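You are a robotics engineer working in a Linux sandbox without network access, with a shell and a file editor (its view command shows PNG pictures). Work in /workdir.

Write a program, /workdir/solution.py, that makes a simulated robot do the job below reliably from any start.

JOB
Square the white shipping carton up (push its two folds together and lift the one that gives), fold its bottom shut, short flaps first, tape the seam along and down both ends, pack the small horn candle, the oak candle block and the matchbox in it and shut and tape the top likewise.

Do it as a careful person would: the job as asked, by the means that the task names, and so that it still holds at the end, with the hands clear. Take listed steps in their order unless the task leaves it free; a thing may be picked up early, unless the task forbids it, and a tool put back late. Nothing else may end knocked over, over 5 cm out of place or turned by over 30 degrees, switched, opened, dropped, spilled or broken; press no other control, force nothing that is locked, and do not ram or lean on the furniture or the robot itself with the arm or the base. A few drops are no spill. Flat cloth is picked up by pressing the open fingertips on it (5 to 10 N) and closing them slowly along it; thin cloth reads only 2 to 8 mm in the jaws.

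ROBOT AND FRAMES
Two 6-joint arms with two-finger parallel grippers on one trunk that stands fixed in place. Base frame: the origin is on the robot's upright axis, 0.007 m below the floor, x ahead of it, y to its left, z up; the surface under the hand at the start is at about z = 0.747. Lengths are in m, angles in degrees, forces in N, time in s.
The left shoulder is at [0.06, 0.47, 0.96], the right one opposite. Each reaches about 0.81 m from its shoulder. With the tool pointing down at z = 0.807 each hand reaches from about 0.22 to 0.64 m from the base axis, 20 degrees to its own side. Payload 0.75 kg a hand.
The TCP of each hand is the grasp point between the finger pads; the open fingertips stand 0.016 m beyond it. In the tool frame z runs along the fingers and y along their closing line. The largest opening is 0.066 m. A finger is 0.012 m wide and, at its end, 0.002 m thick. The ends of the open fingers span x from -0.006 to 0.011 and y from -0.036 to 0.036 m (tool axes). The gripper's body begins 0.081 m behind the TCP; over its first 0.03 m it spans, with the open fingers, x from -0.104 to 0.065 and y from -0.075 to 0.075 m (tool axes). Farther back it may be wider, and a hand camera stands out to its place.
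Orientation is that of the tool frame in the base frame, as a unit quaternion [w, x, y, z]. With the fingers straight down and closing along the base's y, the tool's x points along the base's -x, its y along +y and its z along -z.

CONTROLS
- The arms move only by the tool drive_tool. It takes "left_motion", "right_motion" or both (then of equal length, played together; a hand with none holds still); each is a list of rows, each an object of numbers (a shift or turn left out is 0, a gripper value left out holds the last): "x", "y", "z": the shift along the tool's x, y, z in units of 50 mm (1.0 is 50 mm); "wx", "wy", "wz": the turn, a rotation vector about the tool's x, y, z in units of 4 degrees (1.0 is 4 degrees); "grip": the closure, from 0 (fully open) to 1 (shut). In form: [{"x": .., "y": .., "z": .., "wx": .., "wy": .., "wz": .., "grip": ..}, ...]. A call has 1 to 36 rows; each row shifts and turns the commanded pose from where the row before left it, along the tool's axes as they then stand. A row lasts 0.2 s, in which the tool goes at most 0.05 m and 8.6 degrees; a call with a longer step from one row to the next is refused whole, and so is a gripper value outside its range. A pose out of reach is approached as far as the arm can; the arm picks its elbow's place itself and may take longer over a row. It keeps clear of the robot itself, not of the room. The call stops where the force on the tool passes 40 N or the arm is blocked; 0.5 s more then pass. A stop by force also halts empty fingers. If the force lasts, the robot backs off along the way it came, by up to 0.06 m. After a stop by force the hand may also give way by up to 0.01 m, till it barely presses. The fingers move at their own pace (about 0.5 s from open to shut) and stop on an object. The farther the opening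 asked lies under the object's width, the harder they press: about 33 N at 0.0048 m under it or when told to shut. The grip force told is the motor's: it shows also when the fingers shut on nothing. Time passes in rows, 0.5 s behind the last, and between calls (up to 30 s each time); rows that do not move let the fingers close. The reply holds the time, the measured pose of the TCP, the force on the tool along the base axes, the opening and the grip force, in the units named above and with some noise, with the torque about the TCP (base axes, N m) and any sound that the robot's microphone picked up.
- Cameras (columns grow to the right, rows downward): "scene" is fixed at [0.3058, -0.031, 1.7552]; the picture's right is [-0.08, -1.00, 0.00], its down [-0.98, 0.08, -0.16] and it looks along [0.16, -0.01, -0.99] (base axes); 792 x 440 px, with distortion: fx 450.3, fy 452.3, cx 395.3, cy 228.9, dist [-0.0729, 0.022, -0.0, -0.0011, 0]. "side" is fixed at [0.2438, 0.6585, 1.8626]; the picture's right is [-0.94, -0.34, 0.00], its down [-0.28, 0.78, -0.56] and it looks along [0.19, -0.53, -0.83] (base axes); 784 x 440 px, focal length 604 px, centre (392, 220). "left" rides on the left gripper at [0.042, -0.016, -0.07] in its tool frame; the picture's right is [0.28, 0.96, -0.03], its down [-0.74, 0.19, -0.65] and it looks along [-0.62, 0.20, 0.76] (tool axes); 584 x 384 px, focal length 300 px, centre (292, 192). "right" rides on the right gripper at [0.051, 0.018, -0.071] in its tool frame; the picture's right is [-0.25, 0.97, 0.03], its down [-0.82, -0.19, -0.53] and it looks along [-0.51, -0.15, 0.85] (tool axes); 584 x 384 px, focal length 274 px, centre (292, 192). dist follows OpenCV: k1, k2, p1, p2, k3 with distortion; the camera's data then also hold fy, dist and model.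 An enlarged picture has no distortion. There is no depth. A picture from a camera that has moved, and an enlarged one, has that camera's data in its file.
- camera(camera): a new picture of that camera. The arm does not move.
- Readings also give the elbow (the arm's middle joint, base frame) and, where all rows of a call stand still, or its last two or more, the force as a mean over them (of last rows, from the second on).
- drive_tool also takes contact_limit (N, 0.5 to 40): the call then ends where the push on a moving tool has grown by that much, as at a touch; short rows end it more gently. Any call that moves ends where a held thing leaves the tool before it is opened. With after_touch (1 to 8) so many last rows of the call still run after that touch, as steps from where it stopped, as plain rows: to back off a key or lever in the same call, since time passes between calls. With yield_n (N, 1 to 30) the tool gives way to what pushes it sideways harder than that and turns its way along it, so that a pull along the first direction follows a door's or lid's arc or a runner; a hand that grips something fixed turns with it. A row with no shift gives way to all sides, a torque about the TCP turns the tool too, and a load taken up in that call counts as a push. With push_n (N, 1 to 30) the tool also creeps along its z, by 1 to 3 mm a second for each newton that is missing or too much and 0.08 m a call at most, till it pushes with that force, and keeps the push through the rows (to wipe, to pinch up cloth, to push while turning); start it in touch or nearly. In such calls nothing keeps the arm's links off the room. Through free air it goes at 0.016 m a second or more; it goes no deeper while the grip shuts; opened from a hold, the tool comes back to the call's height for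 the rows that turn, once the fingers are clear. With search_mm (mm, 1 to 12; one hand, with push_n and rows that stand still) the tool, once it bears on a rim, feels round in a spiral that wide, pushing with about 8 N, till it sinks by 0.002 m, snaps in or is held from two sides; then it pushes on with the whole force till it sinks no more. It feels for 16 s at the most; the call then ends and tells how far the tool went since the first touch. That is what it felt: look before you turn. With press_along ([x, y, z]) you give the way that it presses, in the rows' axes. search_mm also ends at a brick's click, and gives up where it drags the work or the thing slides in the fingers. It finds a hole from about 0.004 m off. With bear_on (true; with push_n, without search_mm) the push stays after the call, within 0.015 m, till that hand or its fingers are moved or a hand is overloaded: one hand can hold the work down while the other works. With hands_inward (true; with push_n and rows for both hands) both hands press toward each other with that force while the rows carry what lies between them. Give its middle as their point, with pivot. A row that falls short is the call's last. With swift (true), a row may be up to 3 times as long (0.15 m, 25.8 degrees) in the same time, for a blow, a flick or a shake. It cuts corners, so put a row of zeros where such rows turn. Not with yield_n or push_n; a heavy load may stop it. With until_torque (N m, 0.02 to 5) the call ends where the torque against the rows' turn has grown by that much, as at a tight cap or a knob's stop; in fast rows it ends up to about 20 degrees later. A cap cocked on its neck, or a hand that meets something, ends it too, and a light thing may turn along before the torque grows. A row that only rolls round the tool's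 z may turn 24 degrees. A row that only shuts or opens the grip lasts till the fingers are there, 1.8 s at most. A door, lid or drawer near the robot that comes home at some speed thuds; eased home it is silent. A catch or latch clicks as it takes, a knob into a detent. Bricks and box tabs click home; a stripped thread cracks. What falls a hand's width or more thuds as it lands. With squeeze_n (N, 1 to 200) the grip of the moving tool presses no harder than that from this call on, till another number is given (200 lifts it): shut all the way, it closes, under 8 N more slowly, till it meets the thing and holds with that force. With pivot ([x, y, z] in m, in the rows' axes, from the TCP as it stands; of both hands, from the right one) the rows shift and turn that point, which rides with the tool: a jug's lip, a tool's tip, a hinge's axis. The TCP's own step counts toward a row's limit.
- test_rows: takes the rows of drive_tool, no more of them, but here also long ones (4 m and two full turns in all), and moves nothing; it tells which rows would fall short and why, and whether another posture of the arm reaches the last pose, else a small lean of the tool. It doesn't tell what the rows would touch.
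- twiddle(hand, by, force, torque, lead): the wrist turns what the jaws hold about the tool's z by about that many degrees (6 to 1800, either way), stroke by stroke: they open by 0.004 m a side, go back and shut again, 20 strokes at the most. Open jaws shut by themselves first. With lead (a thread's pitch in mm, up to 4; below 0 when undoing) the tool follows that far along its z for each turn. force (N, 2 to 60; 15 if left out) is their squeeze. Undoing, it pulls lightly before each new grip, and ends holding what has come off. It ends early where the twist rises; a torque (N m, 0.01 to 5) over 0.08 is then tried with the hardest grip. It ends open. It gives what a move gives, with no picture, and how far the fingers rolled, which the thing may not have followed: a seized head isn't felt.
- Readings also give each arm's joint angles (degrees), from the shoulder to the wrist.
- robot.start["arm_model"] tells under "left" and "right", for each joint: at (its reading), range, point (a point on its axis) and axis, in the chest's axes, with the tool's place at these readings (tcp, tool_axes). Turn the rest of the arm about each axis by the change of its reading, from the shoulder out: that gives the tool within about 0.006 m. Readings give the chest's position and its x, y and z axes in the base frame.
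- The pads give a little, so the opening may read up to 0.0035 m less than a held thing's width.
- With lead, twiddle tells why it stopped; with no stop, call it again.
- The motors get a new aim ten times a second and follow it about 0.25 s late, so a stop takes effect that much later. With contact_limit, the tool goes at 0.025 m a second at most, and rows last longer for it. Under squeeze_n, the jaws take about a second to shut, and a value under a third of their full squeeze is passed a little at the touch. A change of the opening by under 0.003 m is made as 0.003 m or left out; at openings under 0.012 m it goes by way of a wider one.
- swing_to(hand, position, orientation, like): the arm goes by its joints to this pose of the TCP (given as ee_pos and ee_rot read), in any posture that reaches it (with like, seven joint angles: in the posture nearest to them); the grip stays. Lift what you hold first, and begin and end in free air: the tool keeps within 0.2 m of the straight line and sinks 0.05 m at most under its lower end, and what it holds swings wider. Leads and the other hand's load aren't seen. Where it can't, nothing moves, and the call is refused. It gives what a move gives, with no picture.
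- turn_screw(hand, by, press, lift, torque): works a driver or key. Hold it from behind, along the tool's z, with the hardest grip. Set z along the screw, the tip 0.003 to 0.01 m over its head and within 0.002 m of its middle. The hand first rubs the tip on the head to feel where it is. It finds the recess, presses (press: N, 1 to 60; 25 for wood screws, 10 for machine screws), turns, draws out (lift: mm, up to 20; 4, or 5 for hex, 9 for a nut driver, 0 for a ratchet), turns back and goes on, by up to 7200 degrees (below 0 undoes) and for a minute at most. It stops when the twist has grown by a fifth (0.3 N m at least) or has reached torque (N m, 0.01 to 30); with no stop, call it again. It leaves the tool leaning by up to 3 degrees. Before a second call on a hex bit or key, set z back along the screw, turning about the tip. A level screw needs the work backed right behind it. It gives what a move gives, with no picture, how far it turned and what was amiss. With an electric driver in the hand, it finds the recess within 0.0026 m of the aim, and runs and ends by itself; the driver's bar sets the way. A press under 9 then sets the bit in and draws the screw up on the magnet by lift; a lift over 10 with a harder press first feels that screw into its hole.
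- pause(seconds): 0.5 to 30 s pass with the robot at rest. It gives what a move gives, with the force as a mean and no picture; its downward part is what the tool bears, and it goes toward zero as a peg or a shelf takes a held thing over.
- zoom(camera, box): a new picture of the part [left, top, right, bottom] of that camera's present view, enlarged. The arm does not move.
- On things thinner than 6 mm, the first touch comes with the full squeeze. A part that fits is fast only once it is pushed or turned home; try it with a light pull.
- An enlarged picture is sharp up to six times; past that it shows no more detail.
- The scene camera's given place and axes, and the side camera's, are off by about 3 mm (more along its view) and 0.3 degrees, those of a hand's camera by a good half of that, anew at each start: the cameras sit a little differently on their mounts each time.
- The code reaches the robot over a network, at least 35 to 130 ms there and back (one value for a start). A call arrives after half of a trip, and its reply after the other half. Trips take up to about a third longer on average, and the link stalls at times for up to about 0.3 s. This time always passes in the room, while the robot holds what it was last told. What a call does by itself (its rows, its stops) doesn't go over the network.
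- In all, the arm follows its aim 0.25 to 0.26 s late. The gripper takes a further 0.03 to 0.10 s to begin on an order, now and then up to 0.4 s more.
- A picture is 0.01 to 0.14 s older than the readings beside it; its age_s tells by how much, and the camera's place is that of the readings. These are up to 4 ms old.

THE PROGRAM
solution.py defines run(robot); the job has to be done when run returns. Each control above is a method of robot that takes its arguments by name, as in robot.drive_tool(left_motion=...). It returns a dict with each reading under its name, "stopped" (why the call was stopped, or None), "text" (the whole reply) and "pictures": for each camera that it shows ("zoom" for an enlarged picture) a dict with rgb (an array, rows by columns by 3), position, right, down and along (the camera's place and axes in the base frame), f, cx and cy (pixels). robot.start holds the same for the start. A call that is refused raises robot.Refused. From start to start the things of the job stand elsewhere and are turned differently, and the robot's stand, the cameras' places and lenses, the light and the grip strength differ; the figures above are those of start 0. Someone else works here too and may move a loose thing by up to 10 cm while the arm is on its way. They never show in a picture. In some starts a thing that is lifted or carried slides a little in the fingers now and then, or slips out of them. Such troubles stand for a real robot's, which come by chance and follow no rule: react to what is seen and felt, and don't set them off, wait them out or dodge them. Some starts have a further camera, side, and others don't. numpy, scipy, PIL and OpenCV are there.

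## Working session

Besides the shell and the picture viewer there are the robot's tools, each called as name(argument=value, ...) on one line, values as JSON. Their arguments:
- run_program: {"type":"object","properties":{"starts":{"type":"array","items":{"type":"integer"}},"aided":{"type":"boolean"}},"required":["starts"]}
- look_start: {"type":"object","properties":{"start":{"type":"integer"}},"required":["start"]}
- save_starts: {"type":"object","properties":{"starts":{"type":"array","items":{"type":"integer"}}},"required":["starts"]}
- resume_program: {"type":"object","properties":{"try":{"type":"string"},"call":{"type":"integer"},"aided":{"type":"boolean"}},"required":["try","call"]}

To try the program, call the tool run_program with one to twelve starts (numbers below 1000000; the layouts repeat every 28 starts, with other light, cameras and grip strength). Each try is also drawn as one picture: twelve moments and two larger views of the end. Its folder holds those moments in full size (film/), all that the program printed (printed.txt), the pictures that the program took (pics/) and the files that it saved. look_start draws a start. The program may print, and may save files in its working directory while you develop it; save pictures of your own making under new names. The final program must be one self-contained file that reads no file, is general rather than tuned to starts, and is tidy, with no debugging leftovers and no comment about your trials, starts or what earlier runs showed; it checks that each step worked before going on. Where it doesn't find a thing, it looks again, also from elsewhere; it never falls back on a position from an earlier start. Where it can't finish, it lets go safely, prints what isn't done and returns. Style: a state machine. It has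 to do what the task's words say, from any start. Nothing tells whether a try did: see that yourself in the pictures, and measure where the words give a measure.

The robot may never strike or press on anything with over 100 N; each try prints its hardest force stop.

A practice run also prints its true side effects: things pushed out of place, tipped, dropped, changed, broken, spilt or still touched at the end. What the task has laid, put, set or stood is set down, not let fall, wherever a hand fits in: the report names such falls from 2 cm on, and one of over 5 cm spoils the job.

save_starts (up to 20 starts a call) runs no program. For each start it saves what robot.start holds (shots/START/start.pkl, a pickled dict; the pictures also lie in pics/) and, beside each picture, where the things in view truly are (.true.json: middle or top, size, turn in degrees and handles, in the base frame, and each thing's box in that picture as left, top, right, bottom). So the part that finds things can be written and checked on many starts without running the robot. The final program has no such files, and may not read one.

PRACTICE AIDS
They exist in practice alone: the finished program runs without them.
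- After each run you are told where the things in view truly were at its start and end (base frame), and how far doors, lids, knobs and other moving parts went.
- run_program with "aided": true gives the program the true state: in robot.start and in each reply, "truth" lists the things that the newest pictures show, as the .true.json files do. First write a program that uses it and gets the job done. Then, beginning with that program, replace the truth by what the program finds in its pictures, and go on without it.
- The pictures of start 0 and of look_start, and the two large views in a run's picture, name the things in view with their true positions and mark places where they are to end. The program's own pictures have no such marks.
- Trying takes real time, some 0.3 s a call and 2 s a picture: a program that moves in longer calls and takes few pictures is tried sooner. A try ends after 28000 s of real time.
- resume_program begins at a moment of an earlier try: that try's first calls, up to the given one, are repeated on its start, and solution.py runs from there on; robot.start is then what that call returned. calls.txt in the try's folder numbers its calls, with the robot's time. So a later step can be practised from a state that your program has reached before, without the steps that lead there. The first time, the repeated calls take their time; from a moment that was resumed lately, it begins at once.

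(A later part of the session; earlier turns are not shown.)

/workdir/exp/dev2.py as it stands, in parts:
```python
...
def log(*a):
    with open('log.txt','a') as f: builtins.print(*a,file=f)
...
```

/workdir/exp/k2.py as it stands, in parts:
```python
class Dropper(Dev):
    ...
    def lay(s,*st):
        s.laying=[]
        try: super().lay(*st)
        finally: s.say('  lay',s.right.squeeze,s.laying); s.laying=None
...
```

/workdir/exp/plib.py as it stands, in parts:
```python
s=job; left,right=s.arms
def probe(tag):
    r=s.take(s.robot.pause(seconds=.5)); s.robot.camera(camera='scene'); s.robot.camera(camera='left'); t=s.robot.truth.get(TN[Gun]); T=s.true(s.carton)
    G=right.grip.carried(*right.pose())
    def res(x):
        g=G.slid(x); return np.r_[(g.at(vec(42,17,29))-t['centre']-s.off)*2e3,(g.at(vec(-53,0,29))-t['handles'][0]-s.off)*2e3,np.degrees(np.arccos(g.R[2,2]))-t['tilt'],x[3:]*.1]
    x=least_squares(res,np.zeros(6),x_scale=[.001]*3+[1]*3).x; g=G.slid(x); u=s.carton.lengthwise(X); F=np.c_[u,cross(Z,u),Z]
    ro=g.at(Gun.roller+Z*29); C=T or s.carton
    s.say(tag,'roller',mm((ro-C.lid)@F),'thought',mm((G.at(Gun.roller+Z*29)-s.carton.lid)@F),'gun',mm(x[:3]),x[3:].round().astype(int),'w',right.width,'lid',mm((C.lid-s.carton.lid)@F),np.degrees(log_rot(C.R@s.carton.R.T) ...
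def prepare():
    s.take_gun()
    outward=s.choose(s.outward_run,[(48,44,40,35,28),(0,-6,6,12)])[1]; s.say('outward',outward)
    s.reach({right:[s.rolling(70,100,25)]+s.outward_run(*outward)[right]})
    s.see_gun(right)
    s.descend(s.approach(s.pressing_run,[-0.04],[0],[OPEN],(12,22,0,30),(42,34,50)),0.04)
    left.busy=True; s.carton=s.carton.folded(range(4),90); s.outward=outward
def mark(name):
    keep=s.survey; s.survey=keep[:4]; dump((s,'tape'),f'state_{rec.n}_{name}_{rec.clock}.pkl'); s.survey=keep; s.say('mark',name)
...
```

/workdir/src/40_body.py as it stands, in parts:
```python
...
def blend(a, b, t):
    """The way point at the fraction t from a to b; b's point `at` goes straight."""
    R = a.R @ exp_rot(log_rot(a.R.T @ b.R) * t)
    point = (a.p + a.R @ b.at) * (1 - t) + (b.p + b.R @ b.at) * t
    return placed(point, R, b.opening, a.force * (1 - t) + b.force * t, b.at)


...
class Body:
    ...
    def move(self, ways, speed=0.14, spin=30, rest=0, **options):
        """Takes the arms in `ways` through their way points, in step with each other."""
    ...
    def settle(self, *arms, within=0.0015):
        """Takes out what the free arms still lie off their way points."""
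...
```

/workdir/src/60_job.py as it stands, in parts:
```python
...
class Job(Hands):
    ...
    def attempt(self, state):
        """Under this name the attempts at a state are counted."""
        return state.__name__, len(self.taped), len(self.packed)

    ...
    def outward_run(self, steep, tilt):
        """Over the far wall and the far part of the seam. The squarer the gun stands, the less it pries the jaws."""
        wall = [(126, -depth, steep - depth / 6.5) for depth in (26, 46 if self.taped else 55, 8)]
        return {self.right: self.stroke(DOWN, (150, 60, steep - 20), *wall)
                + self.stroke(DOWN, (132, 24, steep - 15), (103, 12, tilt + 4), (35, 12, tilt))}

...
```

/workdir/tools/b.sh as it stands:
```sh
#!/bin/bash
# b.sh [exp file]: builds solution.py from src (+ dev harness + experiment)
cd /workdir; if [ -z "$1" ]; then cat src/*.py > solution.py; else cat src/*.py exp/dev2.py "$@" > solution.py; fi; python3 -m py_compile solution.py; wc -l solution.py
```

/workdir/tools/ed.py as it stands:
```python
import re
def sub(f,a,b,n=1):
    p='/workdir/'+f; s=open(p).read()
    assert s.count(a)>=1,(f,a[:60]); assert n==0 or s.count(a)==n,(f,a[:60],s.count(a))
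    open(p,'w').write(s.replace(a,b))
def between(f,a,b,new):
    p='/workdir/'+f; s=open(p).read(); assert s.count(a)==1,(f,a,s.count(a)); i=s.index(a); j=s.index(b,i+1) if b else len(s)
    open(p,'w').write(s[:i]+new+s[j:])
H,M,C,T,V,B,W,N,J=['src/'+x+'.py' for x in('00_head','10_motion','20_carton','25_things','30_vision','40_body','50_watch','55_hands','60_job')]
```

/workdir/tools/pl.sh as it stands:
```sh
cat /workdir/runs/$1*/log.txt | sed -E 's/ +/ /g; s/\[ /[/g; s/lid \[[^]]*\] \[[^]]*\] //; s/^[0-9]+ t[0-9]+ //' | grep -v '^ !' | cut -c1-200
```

run_program(starts=[343,345,228,14,115,2], aided=true)

```text
start 343: the program ran to its end; ended at 1198 s after 665 calls; force stops 0; side effects: none; picture: runs/095_start343/film.png
truly, at the start (base frame, m): white shipping carton middle [0.357, -0.093, 0.741], turned -64.0 degrees; small horn candle middle [0.308, 0.14, 0.752], turned 108.0 degrees; white shipping carton inside top [0.316, -0.112, 0.817], turned -64.0 degrees; oak candle block middle [0.453, 0.166, 0.758], turned 56.0 degrees; matchbox middle [0.598, 0.111, 0.75], turned 83.0 degrees; white shipping carton left bottom flap middle [0.265, -0.098, 0.747], turned to 0.0 degrees (shut 90.0, open 0.0); white shipping carton front bottom flap middle [0.277, -0.131, 0.741], turned to 0.0 degrees (shut 90.0, open 0.0); white shipping carton left wall middle [0.341, -0.061, 0.747], turned to 2.0 degrees (shut 90.0, open 0.0); white shipping carton back bottom flap middle [0.342, -0.266, 0.75], turned to 0.0 degrees (shut 90.0, open 0.0); white shipping carton back wall middle [0.422, -0.227, 0.75], turned to 178.0 degrees (shut 90.0, open 0.0); white shipping carton left top flap middle [0.418, -0.024, 0.747], turned to 0.0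 degrees (shut 90.0, open 0.0); white shipping carton front top flap middle [0.436, -0.054, 0.741], turned to 0.0 degrees (shut 90.0, open 0.0); white shipping carton back top flap middle [0.502, -0.189, 0.75], turned to 0.0 degrees (shut 90.0, open 0.0); folded blue t-shirt middle [0.388, 0.341, 0.77], turned -91.0 degrees; folded blue t-shirt middle [0.398, 0.345, 0.749], turned -94.0 degrees; red tape gun middle [0.42, -0.44, 0.768], turned -21.0 degrees
truly, at the end (base frame, m): white shipping carton middle [0.452, -0.028, 0.791], turned -40.0 degrees; small horn candle middle [0.369, -0.093, 0.763], turned 49.0 degrees; white shipping carton inside top [0.402, -0.086, 0.747], turned -40.0 degrees; oak candle block middle [0.417, -0.056, 0.763], turned -38.0 degrees; matchbox middle [0.476, -0.098, 0.757], turned 139.0 degrees; folded blue t-shirt middle [0.388, 0.341, 0.77], turned -91.0 degrees; red tape gun middle [0.422, -0.439, 0.768], turned -18.0 degrees; folded blue t-shirt middle [0.398, 0.345, 0.749], turned -94.0 degrees; white shipping carton right top flap middle [0.46, -0.137, 0.838], turned to 90.1 degrees (shut 90.0, open 0.0); white shipping carton back top flap middle [0.382, -0.12, 0.842], turned to 90.3 degrees (shut 90.0, open 0.0); white shipping carton back wall middle [0.357, -0.149, 0.791], turned to 92.6 degrees (shut 90.0, open 0.0); white shipping carton right wall middle [0.49, -0.161, 0.791], turned to 87.4 degrees (shut 90.0, open 0.0); blue t-shirt middle [0.664, 0.32, 0.771], its own corners (two of the hem, then the upper outer ends) [[0.744, 0.321, 0.74], [0.671, 0.316, 0.74], [0.619, 0.42, 0.74], [0.716, 0.241, 0.74]], the middle of its top edge [0.582, 0.346, 0.744], 20% lying open; white shipping carton front top flap middle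 [0.427, -0.057, 0.842], turned to 90.3 degrees (shut 90.0, open 0.0); white shipping carton back bottom flap middle [0.382, -0.12, 0.741], turned to 90.0 degrees (shut 90.0, open 0.0); white shipping carton left top flap middle [0.35, -0.039, 0.838], turned to 90.2 degrees (shut 90.0, open 0.0)
truly, parts that move: white shipping carton left bottom flap turns from 90 (shut) to 0 (open) degrees: 0 at the start, -0.6 to 148.7 on the way, 89.7 at the end; white shipping carton front bottom flap turns from 90 (shut) to 0 (open) degrees: 0 at the start, -0.8 to 90.3 on the way, 90 at the end; white shipping carton left wall turns from 90 (shut) to 0 (open) degrees: 2 at the start, 2 to 135 on the way, 87.4 at the end; white shipping carton back bottom flap turns from 90 (shut) to 0 (open) degrees: 0 at the start, -7.6 to 90.3 on the way, 90 at the end; white shipping carton back wall turns from 90 (shut) to 0 (open) degrees: 178 at the start, 45 to 178 on the way, 92.6 at the end; white shipping carton left top flap turns from 90 (shut) to 0 (open) degrees: 0 at the start, -42.1 to 147.6 on the way, 90.2 at the end; white shipping carton front top flap turns from 90 (shut) to 0 (open) degrees: 0 at the start, -39 to 90.3 on the way, 90.3 at the end; white shipping carton back top flap turns from 90 (shut) to 0 (open) degrees: 0 at the start, -39.4 to 90.3 on the way, 90.3 at the end
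The carton is packed, shut and taped.

start 345: the program ran to its end; ended at 1473 s after 793 calls; force stops 0; side effects: none; picture: runs/095_start345/film.png
truly, at the start (base frame, m): white shipping carton middle [0.458, -0.079, 0.733], turned -102.0 degrees; small horn candle middle [0.353, 0.104, 0.745], turned 84.0 degrees; white shipping carton inside top [0.414, -0.07, 0.81], turned -102.0 degrees; oak candle block middle [0.477, 0.131, 0.751], turned -123.0 degrees; matchbox middle [0.627, 0.124, 0.743], turned 179.0 degrees; white shipping carton back bottom flap middle [0.34, -0.207, 0.743], turned to 0.0 degrees (shut 90.0, open 0.0); folded blue t-shirt middle [0.437, 0.318, 0.763], turned -93.0 degrees; white shipping carton back wall middle [0.427, -0.226, 0.743], turned to 178.0 degrees (shut 90.0, open 0.0); white shipping carton right bottom flap middle [0.336, -0.242, 0.736], turned to -0.0 degrees (shut 90.0, open 0.0); folded blue t-shirt middle [0.447, 0.321, 0.742], turned -95.0 degrees; white shipping carton front bottom flap middle [0.371, -0.061, 0.733], turned to 0.0 degrees (shut 90.0, open 0.0); white shipping carton back top flap middle [0.514, -0.244, 0.743], turned to 0.0 degrees (shut 90.0, open 0.0); white shipping carton left bottom flap middle [0.382, -0.027, 0.74], turned to 0.0 degrees (shut 90.0, open 0.0); white shipping carton left wall middle [0.465, -0.045, 0.74], turned to 2.0 degrees (shut 90.0, open 0.0); white shipping carton front top flap middle [0.544, -0.097, 0.733], turned to 0.0 degrees (shut 90.0, open 0.0); white shipping carton left top flap middle [0.548, -0.062, 0.74], turned to 0.0 degrees (shut 90.0, open 0.0)
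truly, at the end (base frame, m): white shipping carton middle [0.455, -0.034, 0.784], turned -41.0 degrees; small horn candle middle [0.373, -0.091, 0.75], turned 48.0 degrees; white shipping carton inside top [0.406, -0.092, 0.739], turned -41.0 degrees; oak candle block middle [0.42, -0.062, 0.756], turned 140.0 degrees; matchbox middle [0.476, -0.104, 0.75], turned 142.0 degrees; folded blue t-shirt middle [0.437, 0.318, 0.763], turned -93.0 degrees; red tape gun middle [0.433, -0.448, 0.761], turned -29.0 degrees; folded blue t-shirt middle [0.447, 0.321, 0.742], turned -95.0 degrees; white shipping carton right top flap middle [0.463, -0.143, 0.831], turned to 90.2 degrees (shut 90.0, open 0.0); white shipping carton back top flap middle [0.385, -0.126, 0.835], turned to 90.3 degrees (shut 90.0, open 0.0); white shipping carton back wall middle [0.361, -0.155, 0.784], turned to 92.5 degrees (shut 90.0, open 0.0); white shipping carton right wall middle [0.493, -0.167, 0.784], turned to 87.5 degrees (shut 90.0, open 0.0); white shipping carton front top flap middle [0.431, -0.063, 0.835], turned to 90.3 degrees (shut 90.0, open 0.0); white shipping carton back bottom flap middle [0.385, -0.126, 0.733], turned to 90.0 degrees (shut 90.0, open 0.0); white shipping carton left top flap middle [0.353, -0.045, 0.831], turned to 90.0 degrees (shut 90.0, open 0.0); blue t-shirt middle [0.712, 0.288, 0.763], its own corners (two of the hem, then the upper outer ends) [[0.792, 0.287, 0.733], [0.719, 0.284, 0.733], [0.67, 0.39, 0.733], [0.762, 0.208, 0.733]], the middle of its top edge [0.631, 0.317, 0.737], 20% lying open
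truly, parts that move: white shipping carton back bottom flap turns from 90 (shut) to 0 (open) degrees: 0 at the start, -7.3 to 90.3 on the way, 90 at the end; white shipping carton back wall turns from 90 (shut) to 0 (open) degrees: 178 at the start, 45 to 178 on the way, 92.5 at the end; white shipping carton right bottom flap turns from 90 (shut) to 0 (open) degrees: -0 at the start, -0.8 to 148.5 on the way, 89.7 at the end; white shipping carton front bottom flap turns from 90 (shut) to 0 (open) degrees: 0 at the start, -0.9 to 90.3 on the way, 90 at the end; white shipping carton back top flap turns from 90 (shut) to 0 (open) degrees: 0 at the start, -39.3 to 90.3 on the way, 90.3 at the end; white shipping carton left bottom flap turns from 90 (shut) to 0 (open) degrees: 0 at the start, -0.5 to 147.8 on the way, 89.7 at the end; white shipping carton left wall turns from 90 (shut) to 0 (open) degrees: 2 at the start, 2 to 135 on the way, 87.5 at the end; white shipping carton front top flap turns from 90 (shut) to 0 (open) degrees: 0 at the start, -39.9 to 90.3 on the way, 90.3 at the end
The carton is packed, shut and taped.

start 228: the program ran to its end; ended at 1325 s after 728 calls; force stops 0; side effects: none; picture: runs/095_start228/film.png
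truly, at the start (base frame, m): white shipping carton middle [0.362, -0.171, 0.747], turned -96.0 degrees; small horn candle middle [0.371, 0.019, 0.759], turned 79.0 degrees; white shipping carton inside top [0.318, -0.166, 0.823], turned -96.0 degrees; oak candle block middle [0.515, 0.002, 0.763], turned 52.0 degrees; matchbox middle [0.603, -0.111, 0.755], turned -165.0 degrees; white shipping carton back wall middle [0.347, -0.32, 0.756], turned to 178.0 degrees (shut 90.0, open 0.0); white shipping carton back bottom flap middle [0.258, -0.311, 0.756], turned to 0.0 degrees (shut 90.0, open 0.0); white shipping carton back top flap middle [0.435, -0.329, 0.756], turned to 0.0 degrees (shut 90.0, open 0.0); folded blue t-shirt middle [0.428, 0.202, 0.776], turned -92.0 degrees; white shipping carton front bottom flap middle [0.274, -0.162, 0.747], turned to 0.0 degrees (shut 90.0, open 0.0); white shipping carton front top flap middle [0.451, -0.18, 0.747], turned to 0.0 degrees (shut 90.0, open 0.0); white shipping carton left wall middle [0.366, -0.136, 0.753], turned to 2.0 degrees (shut 90.0, open 0.0); folded blue t-shirt middle [0.438, 0.205, 0.755], turned -94.0 degrees; white shipping carton left bottom flap middle [0.281, -0.127, 0.753], turned to 0.0 degrees (shut 90.0, open 0.0); white shipping carton left top flap middle [0.45, -0.145, 0.753], turned to 0.0 degrees (shut 90.0, open 0.0); red tape gun middle [0.424, -0.555, 0.774], turned -23.0 degrees
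truly, at the end (base frame, m): white shipping carton middle [0.459, -0.026, 0.797], turned -41.0 degrees; small horn candle middle [0.375, -0.086, 0.764], turned 48.0 degrees; white shipping carton inside top [0.409, -0.084, 0.753], turned -41.0 degrees; oak candle block middle [0.422, -0.05, 0.768], turned 50.0 degrees; matchbox middle [0.483, -0.098, 0.763], turned 140.0 degrees; red tape gun middle [0.429, -0.563, 0.774], turned -34.0 degrees; folded blue t-shirt middle [0.428, 0.202, 0.776], turned -92.0 degrees; white shipping carton right top flap middle [0.466, -0.135, 0.844], turned to 90.3 degrees (shut 90.0, open 0.0); folded blue t-shirt middle [0.438, 0.205, 0.755], turned -94.0 degrees; white shipping carton back top flap middle [0.388, -0.117, 0.848], turned to 90.3 degrees (shut 90.0, open 0.0); white shipping carton back wall middle [0.363, -0.146, 0.797], turned to 92.6 degrees (shut 90.0, open 0.0); white shipping carton right wall middle [0.496, -0.159, 0.797], turned to 87.4 degrees (shut 90.0, open 0.0); white shipping carton front top flap middle [0.434, -0.055, 0.848], turned to 90.3 degrees (shut 90.0, open 0.0); white shipping carton back bottom flap middle [0.388, -0.117, 0.747], turned to 90.0 degrees (shut 90.0, open 0.0); white shipping carton left top flap middle [0.356, -0.037, 0.844], turned to 90.3 degrees (shut 90.0, open 0.0); white shipping carton front bottom flap middle [0.434, -0.055, 0.747], turned to 90.0 degrees (shut 90.0, open 0.0)
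truly, parts that move: white shipping carton back wall turns from 90 (shut) to 0 (open) degrees: 178 at the start, 45 to 178 on the way, 92.6 at the end; white shipping carton back bottom flap turns from 90 (shut) to 0 (open) degrees: 0 at the start, -6.6 to 90.3 on the way, 90 at the end; white shipping carton back top flap turns from 90 (shut) to 0 (open) degrees: 0 at the start, -39 to 90.3 on the way, 90.3 at the end; white shipping carton front bottom flap turns from 90 (shut) to 0 (open) degrees: 0 at the start, -3.1 to 90.3 on the way, 90 at the end; white shipping carton front top flap turns from 90 (shut) to 0 (open) degrees: 0 at the start, -38.8 to 90.3 on the way, 90.3 at the end; white shipping carton left wall turns from 90 (shut) to 0 (open) degrees: 2 at the start, 2 to 135 on the way, 87.4 at the end; white shipping carton left bottom flap turns from 90 (shut) to 0 (open) degrees: 0 at the start, -3.5 to 148.7 on the way, 89.7 at the end; white shipping carton left top flap turns from 90 (shut) to 0 (open) degrees: 0 at the start, -42.9 to 148.6 on the way, 90.3 at the end
The carton is packed, shut and taped.

start 14: the program ran to its end; ended at 1393 s after 714 calls; force stops 0; side effects: none; picture: runs/095_start14/film.png
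truly, at the start (base frame, m): white shipping carton middle [0.407, -0.069, 0.735], turned -106.0 degrees; small horn candle middle [0.333, 0.117, 0.747], turned 116.0 degrees; white shipping carton inside top [0.364, -0.057, 0.812], turned -106.0 degrees; oak candle block middle [0.453, 0.102, 0.751], turned -85.0 degrees; matchbox middle [0.573, 0.04, 0.745], turned -84.0 degrees; folded blue t-shirt middle [0.39, 0.306, 0.765], turned -89.0 degrees; folded blue t-shirt middle [0.4, 0.31, 0.743], turned -92.0 degrees; white shipping carton left bottom flap middle [0.335, -0.012, 0.742], turned to 0.0 degrees (shut 90.0, open 0.0); white shipping carton left wall middle [0.417, -0.036, 0.742], turned to 2.0 degrees (shut 90.0, open 0.0); white shipping carton front bottom flap middle [0.322, -0.044, 0.735], turned to 0.0 degrees (shut 90.0, open 0.0); white shipping carton left top flap middle [0.498, -0.06, 0.742], turned to 0.0 degrees (shut 90.0, open 0.0); white shipping carton back bottom flap middle [0.279, -0.188, 0.744], turned to 0.0 degrees (shut 90.0, open 0.0); white shipping carton back wall middle [0.364, -0.213, 0.744], turned to 178.0 degrees (shut 90.0, open 0.0); white shipping carton right bottom flap middle [0.273, -0.223, 0.738], turned to -0.0 degrees (shut 90.0, open 0.0); white shipping carton front top flap middle [0.492, -0.094, 0.735], turned to 0.0 degrees (shut 90.0, open 0.0); white shipping carton right wall middle [0.354, -0.247, 0.738], turned to 2.0 degrees (shut 90.0, open 0.0)
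truly, at the end (base frame, m): white shipping carton middle [0.459, -0.034, 0.786], turned -40.0 degrees; small horn candle middle [0.38, -0.095, 0.752], turned 50.0 degrees; oak candle block middle [0.427, -0.058, 0.754], turned -128.0 degrees; matchbox middle [0.485, -0.105, 0.752], turned 141.0 degrees; red tape gun middle [0.436, -0.464, 0.762], turned 51.0 degrees; folded blue t-shirt middle [0.39, 0.306, 0.765], turned -89.0 degrees; folded blue t-shirt middle [0.4, 0.31, 0.743], turned -92.0 degrees; white shipping carton right top flap middle [0.466, -0.143, 0.833], turned to 90.2 degrees (shut 90.0, open 0.0); white shipping carton back top flap middle [0.389, -0.126, 0.836], turned to 90.2 degrees (shut 90.0, open 0.0); white shipping carton back wall middle [0.364, -0.155, 0.786], turned to 92.6 degrees (shut 90.0, open 0.0); white shipping carton right wall middle [0.496, -0.167, 0.786], turned to 87.4 degrees (shut 90.0, open 0.0); blue t-shirt middle [0.667, 0.294, 0.765], its own corners (two of the hem, then the upper outer ends) [[0.746, 0.298, 0.735], [0.674, 0.29, 0.735], [0.618, 0.393, 0.735], [0.721, 0.217, 0.735]], the middle of its top edge [0.583, 0.317, 0.738], 20% lying open; white shipping carton right bottom flap middle [0.466, -0.143, 0.739], turned to 89.7 degrees (shut 90.0, open 0.0); white shipping carton front top flap middle [0.434, -0.063, 0.836], turned to 90.3 degrees (shut 90.0, open 0.0); white shipping carton back bottom flap middle [0.389, -0.126, 0.735], turned to 90.0 degrees (shut 90.0, open 0.0); white shipping carton left top flap middle [0.356, -0.045, 0.833], turned to 90.2 degrees (shut 90.0, open 0.0)
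truly, parts that move: white shipping carton left bottom flap turns from 90 (shut) to 0 (open) degrees: 0 at the start, -0.9 to 149.1 on the way, 89.7 at the end; white shipping carton left wall turns from 90 (shut) to 0 (open) degrees: 2 at the start, 2 to 135 on the way, 87.4 at the end; white shipping carton front bottom flap turns from 90 (shut) to 0 (open) degrees: 0 at the start, -0.7 to 90.3 on the way, 90 at the end; white shipping carton left top flap turns from 90 (shut) to 0 (open) degrees: 0 at the start, -42 to 146.4 on the way, 90.2 at the end; white shipping carton back bottom flap turns from 90 (shut) to 0 (open) degrees: 0 at the start, -7.1 to 90.3 on the way, 90 at the end; white shipping carton back wall turns from 90 (shut) to 0 (open) degrees: 178 at the start, 45 to 178 on the way, 92.6 at the end; white shipping carton right bottom flap turns from 90 (shut) to 0 (open) degrees: -0 at the start, -0.3 to 148.2 on the way, 89.7 at the end; white shipping carton front top flap turns from 90 (shut) to 0 (open) degrees: 0 at the start, -39.2 to 90.3 on the way, 90.3 at the end
The carton is packed, shut and taped.

start 115: the program ran to its end; ended at 1361 s after 745 calls; force stops 0; side effects: none; picture: runs/095_start115/film.png
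truly, at the start (base frame, m): white shipping carton middle [0.401, -0.091, 0.747], turned -67.0 degrees; small horn candle middle [0.372, 0.076, 0.759], turned 115.0 degrees; white shipping carton inside top [0.36, -0.109, 0.824], turned -67.0 degrees; oak candle block middle [0.522, 0.054, 0.764], turned -68.0 degrees; matchbox middle [0.597, -0.052, 0.757], turned 46.0 degrees; white shipping carton left wall middle [0.388, -0.059, 0.754], turned to 2.0 degrees (shut 90.0, open 0.0); white shipping carton left top flap middle [0.466, -0.026, 0.754], turned to 0.0 degrees (shut 90.0, open 0.0); white shipping carton left bottom flap middle [0.309, -0.092, 0.754], turned to 0.0 degrees (shut 90.0, open 0.0); folded blue t-shirt middle [0.405, 0.274, 0.777], turned -85.0 degrees; white shipping carton front top flap middle [0.483, -0.057, 0.747], turned to 0.0 degrees (shut 90.0, open 0.0); white shipping carton back bottom flap middle [0.377, -0.264, 0.757], turned to 0.0 degrees (shut 90.0, open 0.0); folded blue t-shirt middle [0.414, 0.279, 0.756], turned -88.0 degrees; white shipping carton front bottom flap middle [0.319, -0.126, 0.747], turned to 0.0 degrees (shut 90.0, open 0.0); white shipping carton back wall middle [0.459, -0.23, 0.757], turned to 178.0 degrees (shut 90.0, open 0.0); white shipping carton back top flap middle [0.541, -0.196, 0.757], turned to 0.0 degrees (shut 90.0, open 0.0); blue t-shirt middle [0.682, 0.283, 0.777], its own corners (two of the hem, then the upper outer ends) [[0.76, 0.293, 0.747], [0.689, 0.28, 0.747], [0.626, 0.378, 0.747], [0.741, 0.21, 0.747]], the middle of its top edge [0.597, 0.3, 0.751], 20% lying open
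truly, at the end (base frame, m): white shipping carton middle [0.45, -0.028, 0.798], turned -40.0 degrees; small horn candle middle [0.369, -0.089, 0.764], turned 47.0 degrees; white shipping carton inside top [0.4, -0.086, 0.753], turned -40.0 degrees; oak candle block middle [0.416, -0.054, 0.769], turned -129.0 degrees; matchbox middle [0.472, -0.101, 0.764], turned -41.0 degrees; folded blue t-shirt middle [0.405, 0.274, 0.777], turned -85.0 degrees; folded blue t-shirt middle [0.414, 0.279, 0.756], turned -88.0 degrees; red tape gun middle [0.557, -0.517, 0.775], turned -27.0 degrees; white shipping carton back top flap middle [0.38, -0.12, 0.849], turned to 90.2 degrees (shut 90.0, open 0.0); white shipping carton back wall middle [0.355, -0.149, 0.798], turned to 92.6 degrees (shut 90.0, open 0.0); white shipping carton right wall middle [0.488, -0.161, 0.798], turned to 87.4 degrees (shut 90.0, open 0.0); white shipping carton front top flap middle [0.425, -0.057, 0.849], turned to 90.3 degrees (shut 90.0, open 0.0); blue t-shirt middle [0.682, 0.283, 0.777], its own corners (two of the hem, then the upper outer ends) [[0.76, 0.293, 0.747], [0.689, 0.28, 0.747], [0.626, 0.378, 0.747], [0.741, 0.21, 0.747]], the middle of its top edge [0.597, 0.3, 0.751], 20% lying open; white shipping carton back bottom flap middle [0.38, -0.12, 0.747], turned to 90.0 degrees (shut 90.0, open 0.0); white shipping carton left top flap middle [0.347, -0.04, 0.845], turned to 90.1 degrees (shut 90.0, open 0.0); white shipping carton front bottom flap middle [0.425, -0.057, 0.747], turned to 90.0 degrees (shut 90.0, open 0.0)
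truly, parts that move: white shipping carton left wall turns from 90 (shut) to 0 (open) degrees: 2 at the start, 2 to 135 on the way, 87.4 at the end; white shipping carton left top flap turns from 90 (shut) to 0 (open) degrees: 0 at the start, -42.2 to 148 on the way, 90.1 at the end; white shipping carton left bottom flap turns from 90 (shut) to 0 (open) degrees: 0 at the start, -5.5 to 149.1 on the way, 89.7 at the end; white shipping carton front top flap turns from 90 (shut) to 0 (open) degrees: 0 at the start, -38.9 to 90.3 on the way, 90.3 at the end; white shipping carton back bottom flap turns from 90 (shut) to 0 (open) degrees: 0 at the start, -7.1 to 90.3 on the way, 90 at the end; white shipping carton front bottom flap turns from 90 (shut) to 0 (open) degrees: 0 at the start, -4.3 to 90.3 on the way, 90 at the end; white shipping carton back wall turns from 90 (shut) to 0 (open) degrees: 178 at the start, 45 to 178 on the way, 92.6 at the end; white shipping carton back top flap turns from 90 (shut) to 0 (open) degrees: 0 at the start, -39.3 to 90.3 on the way, 90.2 at the end
The carton is packed, shut and taped.

start 2: the program ran to its end; ended at 1398 s after 663 calls; force stops 0; side effects: order candle was dropped, not set down; small horn candle was let fall 11 cm into its place; picture: runs/095_start2/film.png
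truly, at the start (base frame, m): white shipping carton middle [0.461, 0.027, 0.739], turned -88.0 degrees; small horn candle middle [0.392, 0.221, 0.75], turned 119.0 degrees; white shipping carton inside top [0.417, 0.026, 0.815], turned -88.0 degrees; oak candle block middle [0.59, 0.253, 0.756], turned 78.0 degrees; matchbox middle [0.576, 0.166, 0.747], turned 165.0 degrees; folded blue t-shirt middle [0.436, 0.414, 0.768], turned -83.0 degrees; white shipping carton back bottom flap middle [0.377, -0.126, 0.748], turned to 0.0 degrees (shut 90.0, open 0.0); white shipping carton front bottom flap middle [0.372, 0.024, 0.739], turned to 0.0 degrees (shut 90.0, open 0.0); white shipping carton left bottom flap middle [0.375, 0.059, 0.745], turned to 0.0 degrees (shut 90.0, open 0.0); folded blue t-shirt middle [0.446, 0.419, 0.747], turned -86.0 degrees; white shipping carton left wall middle [0.46, 0.062, 0.745], turned to 2.0 degrees (shut 90.0, open 0.0); white shipping carton back wall middle [0.466, -0.123, 0.748], turned to 178.0 degrees (shut 90.0, open 0.0); white shipping carton left top flap middle [0.545, 0.065, 0.745], turned to 0.0 degrees (shut 90.0, open 0.0); white shipping carton front top flap middle [0.55, 0.03, 0.739], turned to 0.0 degrees (shut 90.0, open 0.0); white shipping carton back top flap middle [0.554, -0.12, 0.748], turned to 0.0 degrees (shut 90.0, open 0.0)
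truly, at the end (base frame, m): white shipping carton middle [0.477, -0.044, 0.789], turned -88.0 degrees; small horn candle middle [0.561, 0.423, 0.773], turned 113.0 degrees; white shipping carton inside top [0.4, -0.046, 0.745], turned -88.0 degrees; oak candle block middle [0.591, 0.254, 0.756], turned 78.0 degrees; matchbox middle [0.557, 0.724, 0.747], turned -50.0 degrees; white shipping carton left top flap middle [0.396, 0.077, 0.872], turned to -22.2 degrees (shut 90.0, open 0.0); white shipping carton back top flap middle [0.309, -0.055, 0.875], turned to -21.9 degrees (shut 90.0, open 0.0); folded blue t-shirt middle [0.436, 0.414, 0.768], turned -83.0 degrees; white shipping carton front top flap middle [0.491, -0.043, 0.876], turned to -21.3 degrees (shut 90.0, open 0.0); folded blue t-shirt middle [0.445, 0.418, 0.747], turned -86.0 degrees; white shipping carton left wall middle [0.397, 0.063, 0.789], turned to 87.4 degrees (shut 90.0, open 0.0); blue t-shirt middle [0.713, 0.432, 0.769], its own corners (two of the hem, then the upper outer ends) [[0.791, 0.445, 0.738], [0.72, 0.429, 0.738], [0.654, 0.525, 0.738], [0.775, 0.361, 0.738]], the middle of its top edge [0.627, 0.446, 0.742], 20% lying open; white shipping carton back wall middle [0.324, -0.054, 0.789], turned to 92.6 degrees (shut 90.0, open 0.0); white shipping carton right top flap middle [0.404, -0.175, 0.871], turned to -22.4 degrees (shut 90.0, open 0.0); white shipping carton left bottom flap middle [0.4, 0.025, 0.743], turned to 89.9 degrees (shut 90.0, open 0.0); white shipping carton front bottom flap middle [0.439, -0.045, 0.739], turned to 90.1 degrees (shut 90.0, open 0.0)
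truly, parts that move: white shipping carton back bottom flap turns from 90 (shut) to 0 (open) degrees: 0 at the start, -7.7 to 90.3 on the way, 90.2 at the end; white shipping carton front bottom flap turns from 90 (shut) to 0 (open) degrees: 0 at the start, -1.5 to 90.3 on the way, 90.1 at the end; white shipping carton left bottom flap turns from 90 (shut) to 0 (open) degrees: 0 at the start, -0.3 to 147.3 on the way, 89.9 at the end; white shipping carton left wall turns from 90 (shut) to 0 (open) degrees: 2 at the start, 2 to 135 on the way, 87.4 at the end; white shipping carton back wall turns from 90 (shut) to 0 (open) degrees: 178 at the start, 45 to 178 on the way, 92.6 at the end; white shipping carton left top flap turns from 90 (shut) to 0 (open) degrees: 0 at the start, -43.7 to 2.5 on the way, -22.2 at the end; white shipping carton front top flap turns from 90 (shut) to 0 (open) degrees: 0 at the start, -41.5 to 17.6 on the way, -21.3 at the end; white shipping carton back top flap turns from 90 (shut) to 0 (open) degrees: 0 at the start, -42.7 to 0.8 on the way, -21.9 at the end
```

```bash
cd /workdir; cat > tools/lg.sh <<'E'
for d in /workdir/runs/$1_*; do echo == ${d##*/}; sed -E 's/ +/ /g; s/\[ /[/g' $d/log.txt | grep -E 'lay|DROP|TROUBLE|find|unseen|STOP|TAPED|give|POOR|tight|REFUSED|Error' | tr -d "'" | cut -c1-150; done
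E
bash tools/lg.sh 095
```

```text
== 095_start115
349 t618 lay 25.2 [(23.5, r), (21.8, rrr)]
362 t654 lay 24.4 [(21.8, rrrr), (24.4, r)]
381 t694 TAPED
548 t977 unseen Matchbox
552 t982 refind Matchbox [627 580 -1] 0 [-1 0 -1] tilt 0 0
STOPPED 564 997.0 stopped in row 5 (left hand): the held thing left the tool; the commanded pose is now the measured one
566 t999 TROUBLE stopped in row 5 (left hand): the held thing left the tool; the commanded pose is now the measured one [pick, move, play, play, play]
588 t1030 refind Matchbox [626 578 0] 1 [0 0 0] tilt 0 0
713 t1281 lay 25.0 [(22.4, rr), (21.8, rrr)]
724 t1315 lay 24.9 [(21.8, rrrr), (23.0, rsrsr)]
743 t1353 TAPED
== 095_start14
300 t564 lay 23.6 [(22.7, rr), (22.1, rrr)]
313 t600 lay 24.4 [(22.1, rrrr), (22.1, rr)]
331 t639 TAPED
615 t1172 lay 22.5 [(22.6, rr), (21.9, rrr)]
629 t1209 lay 23.0 [(22.1, rrrr), (22.1, rrr)]
647 t1249 NOT TAPED
680 t1307 lay 24.1 [(23.4, rr), (21.9, rrr)]
694 t1344 lay 24.0 [(22.1, rrr), (22.1, rr)]
712 t1384 TAPED
== 095_start2
280 t512 lay 32.9 [(21.9, rr), (21.9, rrr)]
294 t549 lay 33.0 [(21.9, rrr), (22.1, rr)]
313 t590 TAPED
438 t792 DROP horn candle 12 [554 400 917]
439 t799 TROUBLE dropped [reach, reach, travel, sweep, follow, play]
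471 t858 TROUBLE the horn candle is not to be seen [find_again, find_again]
503 t949 TROUBLE the horn candle is not to be seen [find_again, find_again]
535 t1038 TROUBLE the horn candle is not to be seen [find_again, find_again]
567 t1128 TROUBLE the horn candle is not to be seen [find_again, find_again]
599 t1218 TROUBLE the horn candle is not to be seen [find_again, find_again]
631 t1308 TROUBLE the horn candle is not to be seen [find_again, find_again]
663 t1398 TROUBLE the horn candle is not to be seen [find_again, find_again]
== 095_start228
 REFUSED swing_to it found no way there; nothing moved [-7.0, 12.0, 0.0, 115.0, -74.0, -6.0, 64.0]
 REFUSED swing_to it found no way there; nothing moved [-1.0, -8.0, 0.0, 130.0, 49.0, 7.0, 5.0]
348 t620 lay 23.1 [(22.8, rr), (22.0, rrr)]
360 t654 lay 23.3 [(22.0, rrrr), (22.4, rr)]
379 t692 TAPED
692 t1245 lay 22.9 [(22.4, rr), (22.0, rrr)]
705 t1281 lay 23.2 [(22.0, rrrr), (23.9, rsrsr)]
724 t1317 TAPED
== 095_start343
312 t541 lay 21.0 [(23.2, rr), (21.9, rrr)]
324 t575 lay 20.6 [(21.9, rrrr), (23.6, r)]
343 t611 TAPED
632 t1122 lay 20.9 [(23.2, rr), (21.9, rrr)]
645 t1158 lay 21.4 [(21.9, rrrr), (22.0, rr)]
663 t1190 TAPED
== 095_start345
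285 t533 lay 25.1 [(22.4, rr), (22.0, rr)]
299 t571 lay 25.5 [(21.8, srrrr), (21.8, rrr)]
315 t603 NOT TAPED
357 t670 lay 24.9 [(22.8, rr), (21.8, rrr)]
368 t704 lay 24.6 [(21.8, rrrr), (22.0, rr)]
384 t736 TAPED
554 t1017 unseen Matchbox
559 t1021 refind Matchbox [616 589 0] -2 [-1 -2 0] tilt 0 0
694 t1274 lay 24.6 [(22.3, rr), (22.0, r)]
708 t1311 lay 25.3 [(22.0, srrrr), (22.1, rr)]
723 t1340 NOT TAPED
762 t1400 lay 24.9 [(22.8, rr), (21.8, rrr)]
776 t1436 lay 25.2 [(21.8, rrr), (23.2, r)]
791 t1466 TAPED
```

```bash
cd /workdir && for n in 7 9 22 13; do grep -E 'heard|TAPED' runs/090_start$n/log.txt | sed -E 's/.*heard: //; s/.* t[0-9]+ //; s/rip/r/g; s/snap/s/g; s/, //g' | tr '\n' ' '; echo; done; grep -h 'gun seen' runs/095_start345/log.txt runs/095_start14/log.txt; cat tools/tapes.py | head -30
```

```text
thud r rrr rrrr rr s  TAPED thud thud rr rrr rrrr rsr s  TAPED 
thud thud r rrr rrrrr rr s  TAPED thud thud rr rrr rrrr rsrsr s  TAPED 
thud r rrr rrr rrr s  TAPED thud r rrr rrrr rrr s  TAPED 
thud thud thud r rrr r rrr srr s  NOT TAPED rr rrr rrr rr s  TAPED thud thud 
268 t503  gun seen [2 0 3] roller [ 1 -1  0] [[-2, 0, -1], [-1, 0, -2]]
342 t641  gun seen [3 0 3] roller [ 2 -1 -2] [[-2, 0, -1], [0, -1, -1]]
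679 t1245  gun seen [3 0 2] roller [ 2 -1 -4] [[-2, 1, -1], [0, -1, -2]]
748 t1373  gun seen [2 0 2] roller [ 2  0 -4] [[-2, 1, -1], [-1, 0, -2]]
286 t536  gun seen [0 1 3] roller [ 1  3 -2] [[-2, 0, 0], [0, -1, 0]]
599 t1143  gun seen [0 1 3] roller [1 3 0] [[-2, 0, 0], [0, 0, -2]]
668 t1281  gun seen [1 1 2] roller [ 1  3 -2] [[-2, 0, 0], [0, 0, -1]]
exec(open('/workdir/tools/env.py').read())
ims=[]
for r in sorted(sum((glob.glob(f'/workdir/runs/{a}*') for a in sys.argv[1:]),[])):
    if not os.path.exists(r+'/tapes.pkl'): continue
    for vs,c in loadall(r+'/tapes.pkl'):
        u=c.lengthwise(X); a=cross(Z,u); P=[]
        for O,e2,r2,n in ((c.lid+u*.114,Z,(-.075,0),u),(c.lid,-u,(-.114,.114),Z),(c.lid-u*.114,-Z,(0,.075),-u)):
            mid=O+e2*np.mean(r2); v=max(vs,key=lambda v:unit(v.place()-mid)@n*(v.shows(np.array([[O+e2*r2[0]*.9,mid,O+e2*r2[1]*.9]])).mean()**2+.01))
            P+=[rect(v,O,-a,e2,(-.05,.05),r2,.001,False),np.zeros((2,100,3),np.uint8)]
        im=np.vstack(P); cv2.putText(im,r.split('start')[1]+'BT'[c.upper],(0,200),0,.4,(255,0,0)); ims.append(im)
mont(ims,min(len(ims),16))
```

```bash
cd /workdir && python3 tools/tapes.py 095 090_start13
```

```text
(no output)
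```

View /workdir/v/a.jpg

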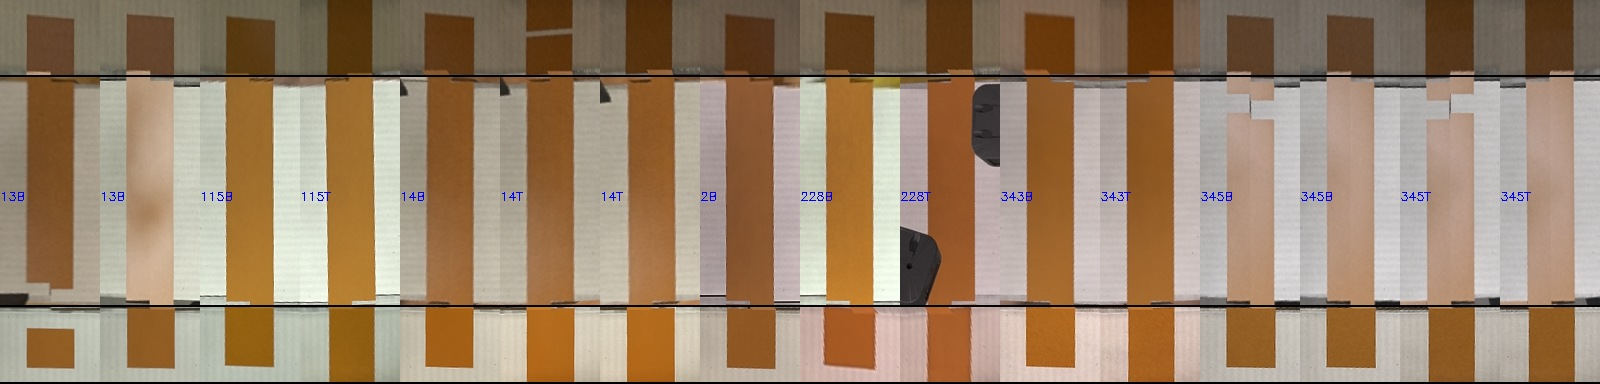

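```bash
cd /workdir && python3 - <<'E'
exec(open('tools/ed.py').read())
sub(J,"wall = [(126, -depth, steep - depth / 6.5) for depth in (26, 46 if self.taped else 55, 8)]","wall = [(126, -depth, steep - depth / 5.5) for depth in (26, 54, 8)]")
E
sed -i 's/\[(48,44,40,35,28),(0,-6,6,12)\]/[range(63,28,-4),(0,-6,6,12)]/' exp/plib.py
cat > exp/p1.py <<'E'
exec(open('/workdir/exp/plib.py').read())
s.attempts[s.attempt(s.tape)]=1
prepare()
run=s.outward_run(*s.outward)[right]
s.lay(run[:7])
st=run[7:]
s.move({right:st[:2]},.08); s.settle(right); mark('top'); probe('hover')
s.move({right:st[2]},.04); probe('touch')
s.move({right:st[3]},.04); probe('press')
for t in (.15,.3,.45,.7,1):
    s.move({right:blend(st[3],st[4],t)},.04); probe(f'roll{t}')
s.move({right:st[5]},.04); probe('off')
E
echo "x_p1" > exp/aid.txt; bash tools/b.sh exp/j1.py exp/k2.py; ls runs/095_start345 | grep _tape_
```

```text
2809 solution.py
state_242_tape_462.4.pkl
state_315_tape_602.8.pkl
state_653_tape_1207.5.pkl
state_723_tape_1339.5.pkl
```

resume_program(try="095_start345", call=242, aided=true)

```text
start 345: the program ran to its end; ended at 546 s after 76 calls; force stops 0; side effects: order box back bottom is still touched; order box front bottom is still touched; order gun is still touched; picture: runs/096_start345/film.png
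truly, at the start (base frame, m): white shipping carton middle [0.458, -0.079, 0.733], turned -102.0 degrees; small horn candle middle [0.353, 0.104, 0.745], turned 84.0 degrees; white shipping carton inside top [0.414, -0.07, 0.81], turned -102.0 degrees; oak candle block middle [0.477, 0.131, 0.751], turned -123.0 degrees; matchbox middle [0.627, 0.124, 0.743], turned 179.0 degrees; white shipping carton back bottom flap middle [0.34, -0.207, 0.743], turned to 0.0 degrees (shut 90.0, open 0.0); folded blue t-shirt middle [0.437, 0.318, 0.763], turned -93.0 degrees; white shipping carton back wall middle [0.427, -0.226, 0.743], turned to 178.0 degrees (shut 90.0, open 0.0); white shipping carton right bottom flap middle [0.336, -0.242, 0.736], turned to -0.0 degrees (shut 90.0, open 0.0); folded blue t-shirt middle [0.447, 0.321, 0.742], turned -95.0 degrees; white shipping carton front bottom flap middle [0.371, -0.061, 0.733], turned to 0.0 degrees (shut 90.0, open 0.0); white shipping carton back top flap middle [0.514, -0.244, 0.743], turned to 0.0 degrees (shut 90.0, open 0.0); white shipping carton left bottom flap middle [0.382, -0.027, 0.74], turned to 0.0 degrees (shut 90.0, open 0.0); white shipping carton left wall middle [0.465, -0.045, 0.74], turned to 2.0 degrees (shut 90.0, open 0.0); white shipping carton front top flap middle [0.544, -0.097, 0.733], turned to 0.0 degrees (shut 90.0, open 0.0); white shipping carton left top flap middle [0.548, -0.062, 0.74], turned to 0.0 degrees (shut 90.0, open 0.0)
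truly, at the end (base frame, m): white shipping carton middle [0.353, -0.147, 0.858], turned -40.0 degrees; small horn candle middle [0.469, 0.581, 0.745], turned 60.0 degrees; white shipping carton inside top [0.402, -0.088, 0.903], turned -40.0 degrees; oak candle block middle [0.561, 0.638, 0.751], turned 179.0 degrees; matchbox middle [0.624, 0.512, 0.743], turned 180.0 degrees; white shipping carton left bottom flap middle [0.348, -0.044, 0.905], turned to 90.3 degrees (shut 90.0, open 0.0); white shipping carton front bottom flap middle [0.377, -0.118, 0.909], turned to 90.3 degrees (shut 90.0, open 0.0); white shipping carton back bottom flap middle [0.433, -0.063, 0.909], turned to 90.3 degrees (shut 90.0, open 0.0); red tape gun middle [0.471, -0.145, 1.077], turned -52.0 degrees; white shipping carton left wall middle [0.32, -0.018, 0.858], turned to 87.4 degrees (shut 90.0, open 0.0); white shipping carton back wall middle [0.457, -0.034, 0.858], turned to 92.6 degrees (shut 90.0, open 0.0); white shipping carton right bottom flap middle [0.462, -0.137, 0.905], turned to 90.3 degrees (shut 90.0, open 0.0); white shipping carton left top flap middle [0.32, -0.017, 0.773], turned to -0.7 degrees (shut 90.0, open 0.0); white shipping carton right wall middle [0.49, -0.163, 0.858], turned to 87.4 degrees (shut 90.0, open 0.0); white shipping carton front top flap middle [0.353, -0.146, 0.769], turned to 1.3 degrees (shut 90.0, open 0.0); white shipping carton back top flap middle [0.457, -0.034, 0.769], turned to 0.2 degrees (shut 90.0, open 0.0)
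truly, parts that move: white shipping carton back bottom flap turns from 90 (shut) to 0 (open) degrees: 0 at the start, -7.3 to 90.4 on the way, 90.3 at the end; white shipping carton back wall turns from 90 (shut) to 0 (open) degrees: 178 at the start, 45 to 178 on the way, 92.6 at the end; white shipping carton right bottom flap turns from 90 (shut) to 0 (open) degrees: -0 at the start, -0.8 to 148.5 on the way, 90.3 at the end; white shipping carton front bottom flap turns from 90 (shut) to 0 (open) degrees: 0 at the start, -0.9 to 90.3 on the way, 90.3 at the end; white shipping carton back top flap turns from 90 (shut) to 0 (open) degrees: 0 at the start, 0 to 1.6 on the way, 0.2 at the end; white shipping carton left bottom flap turns from 90 (shut) to 0 (open) degrees: 0 at the start, -0.5 to 147.8 on the way, 90.3 at the end; white shipping carton left wall turns from 90 (shut) to 0 (open) degrees: 2 at the start, 2 to 135 on the way, 87.4 at the end; white shipping carton front top flap turns from 90 (shut) to 0 (open) degrees: 0 at the start, 0 to 2.4 on the way, 1.3 at the end
```

```bash
cd /workdir; bash tools/pl.sh 096
```

```text
outward (63, 0)
gun seen [4 0 4] roller [4 -1 2] [[-3, 1, -1], [0, -1, -2]]
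lay 25.2 [(22.6, 'rr')]
mark top
hover roller [108 0 22] thought [102 -1 22] gun [-1 -2 -1] [-3 0 2] w 0.022 axis [3 0] F [-4 -10 -8] T [0.19 0.03 0. ] 
touch roller [109 7 11] thought [104 0 11] gun [-1 0 -2] [1 1 2] w 0.022 axis [-1 -1] F [2 2 2] T [-0.24 0.15 0.07] 
press roller [109 7 11] thought [105 1 10] gun [-1 0 -1] [2 1 1] w 0.0218 axis [-1 -1] F [1 -1 8] T [0.08 0.53 0.14] rip
roll0.15 roller [107 7 11] thought [102 0 10] gun [-1 1 -2] [3 1 2] w 0.0218 axis [-4 -1] F [6 7 10] T [-0.03 0.34 0.15] 
roll0.3 roller [93 2 11] thought [89 0 11] gun [-1 -1 -1] [-1 0 1] w 0.0218 axis [0 0] F [3 7 11] T [-0.17 0.33 0.02] 
roll0.45 roller [84 3 11] thought [80 1 10] gun [-1 -1 -2] [0 0 2] w 0.0218 axis [0 0] F [5 6 10] T [-0.05 0.34 0.13] rip
roll0.7 roller [67 2 11] thought [62 0 10] gun [-1 0 -2] [0 0 2] w 0.0218 axis [0 0] F [5 6 9] T [-0.02 0.24 0.1 ] rip
roll1 roller [46 4 11] thought [41 1 10] gun [0 1 -2] [2 0 2] w 0.0218 axis [-2 0] F [4 7 9] T [-0.03 0.25 0.13] rip
off roller [40 2 23] thought [35 -2 23] gun [0 0 -2] [0 0 2] w 0.0218 axis [0 0] F [1 2 -10] T [0.19 0.04 0.04] 
```

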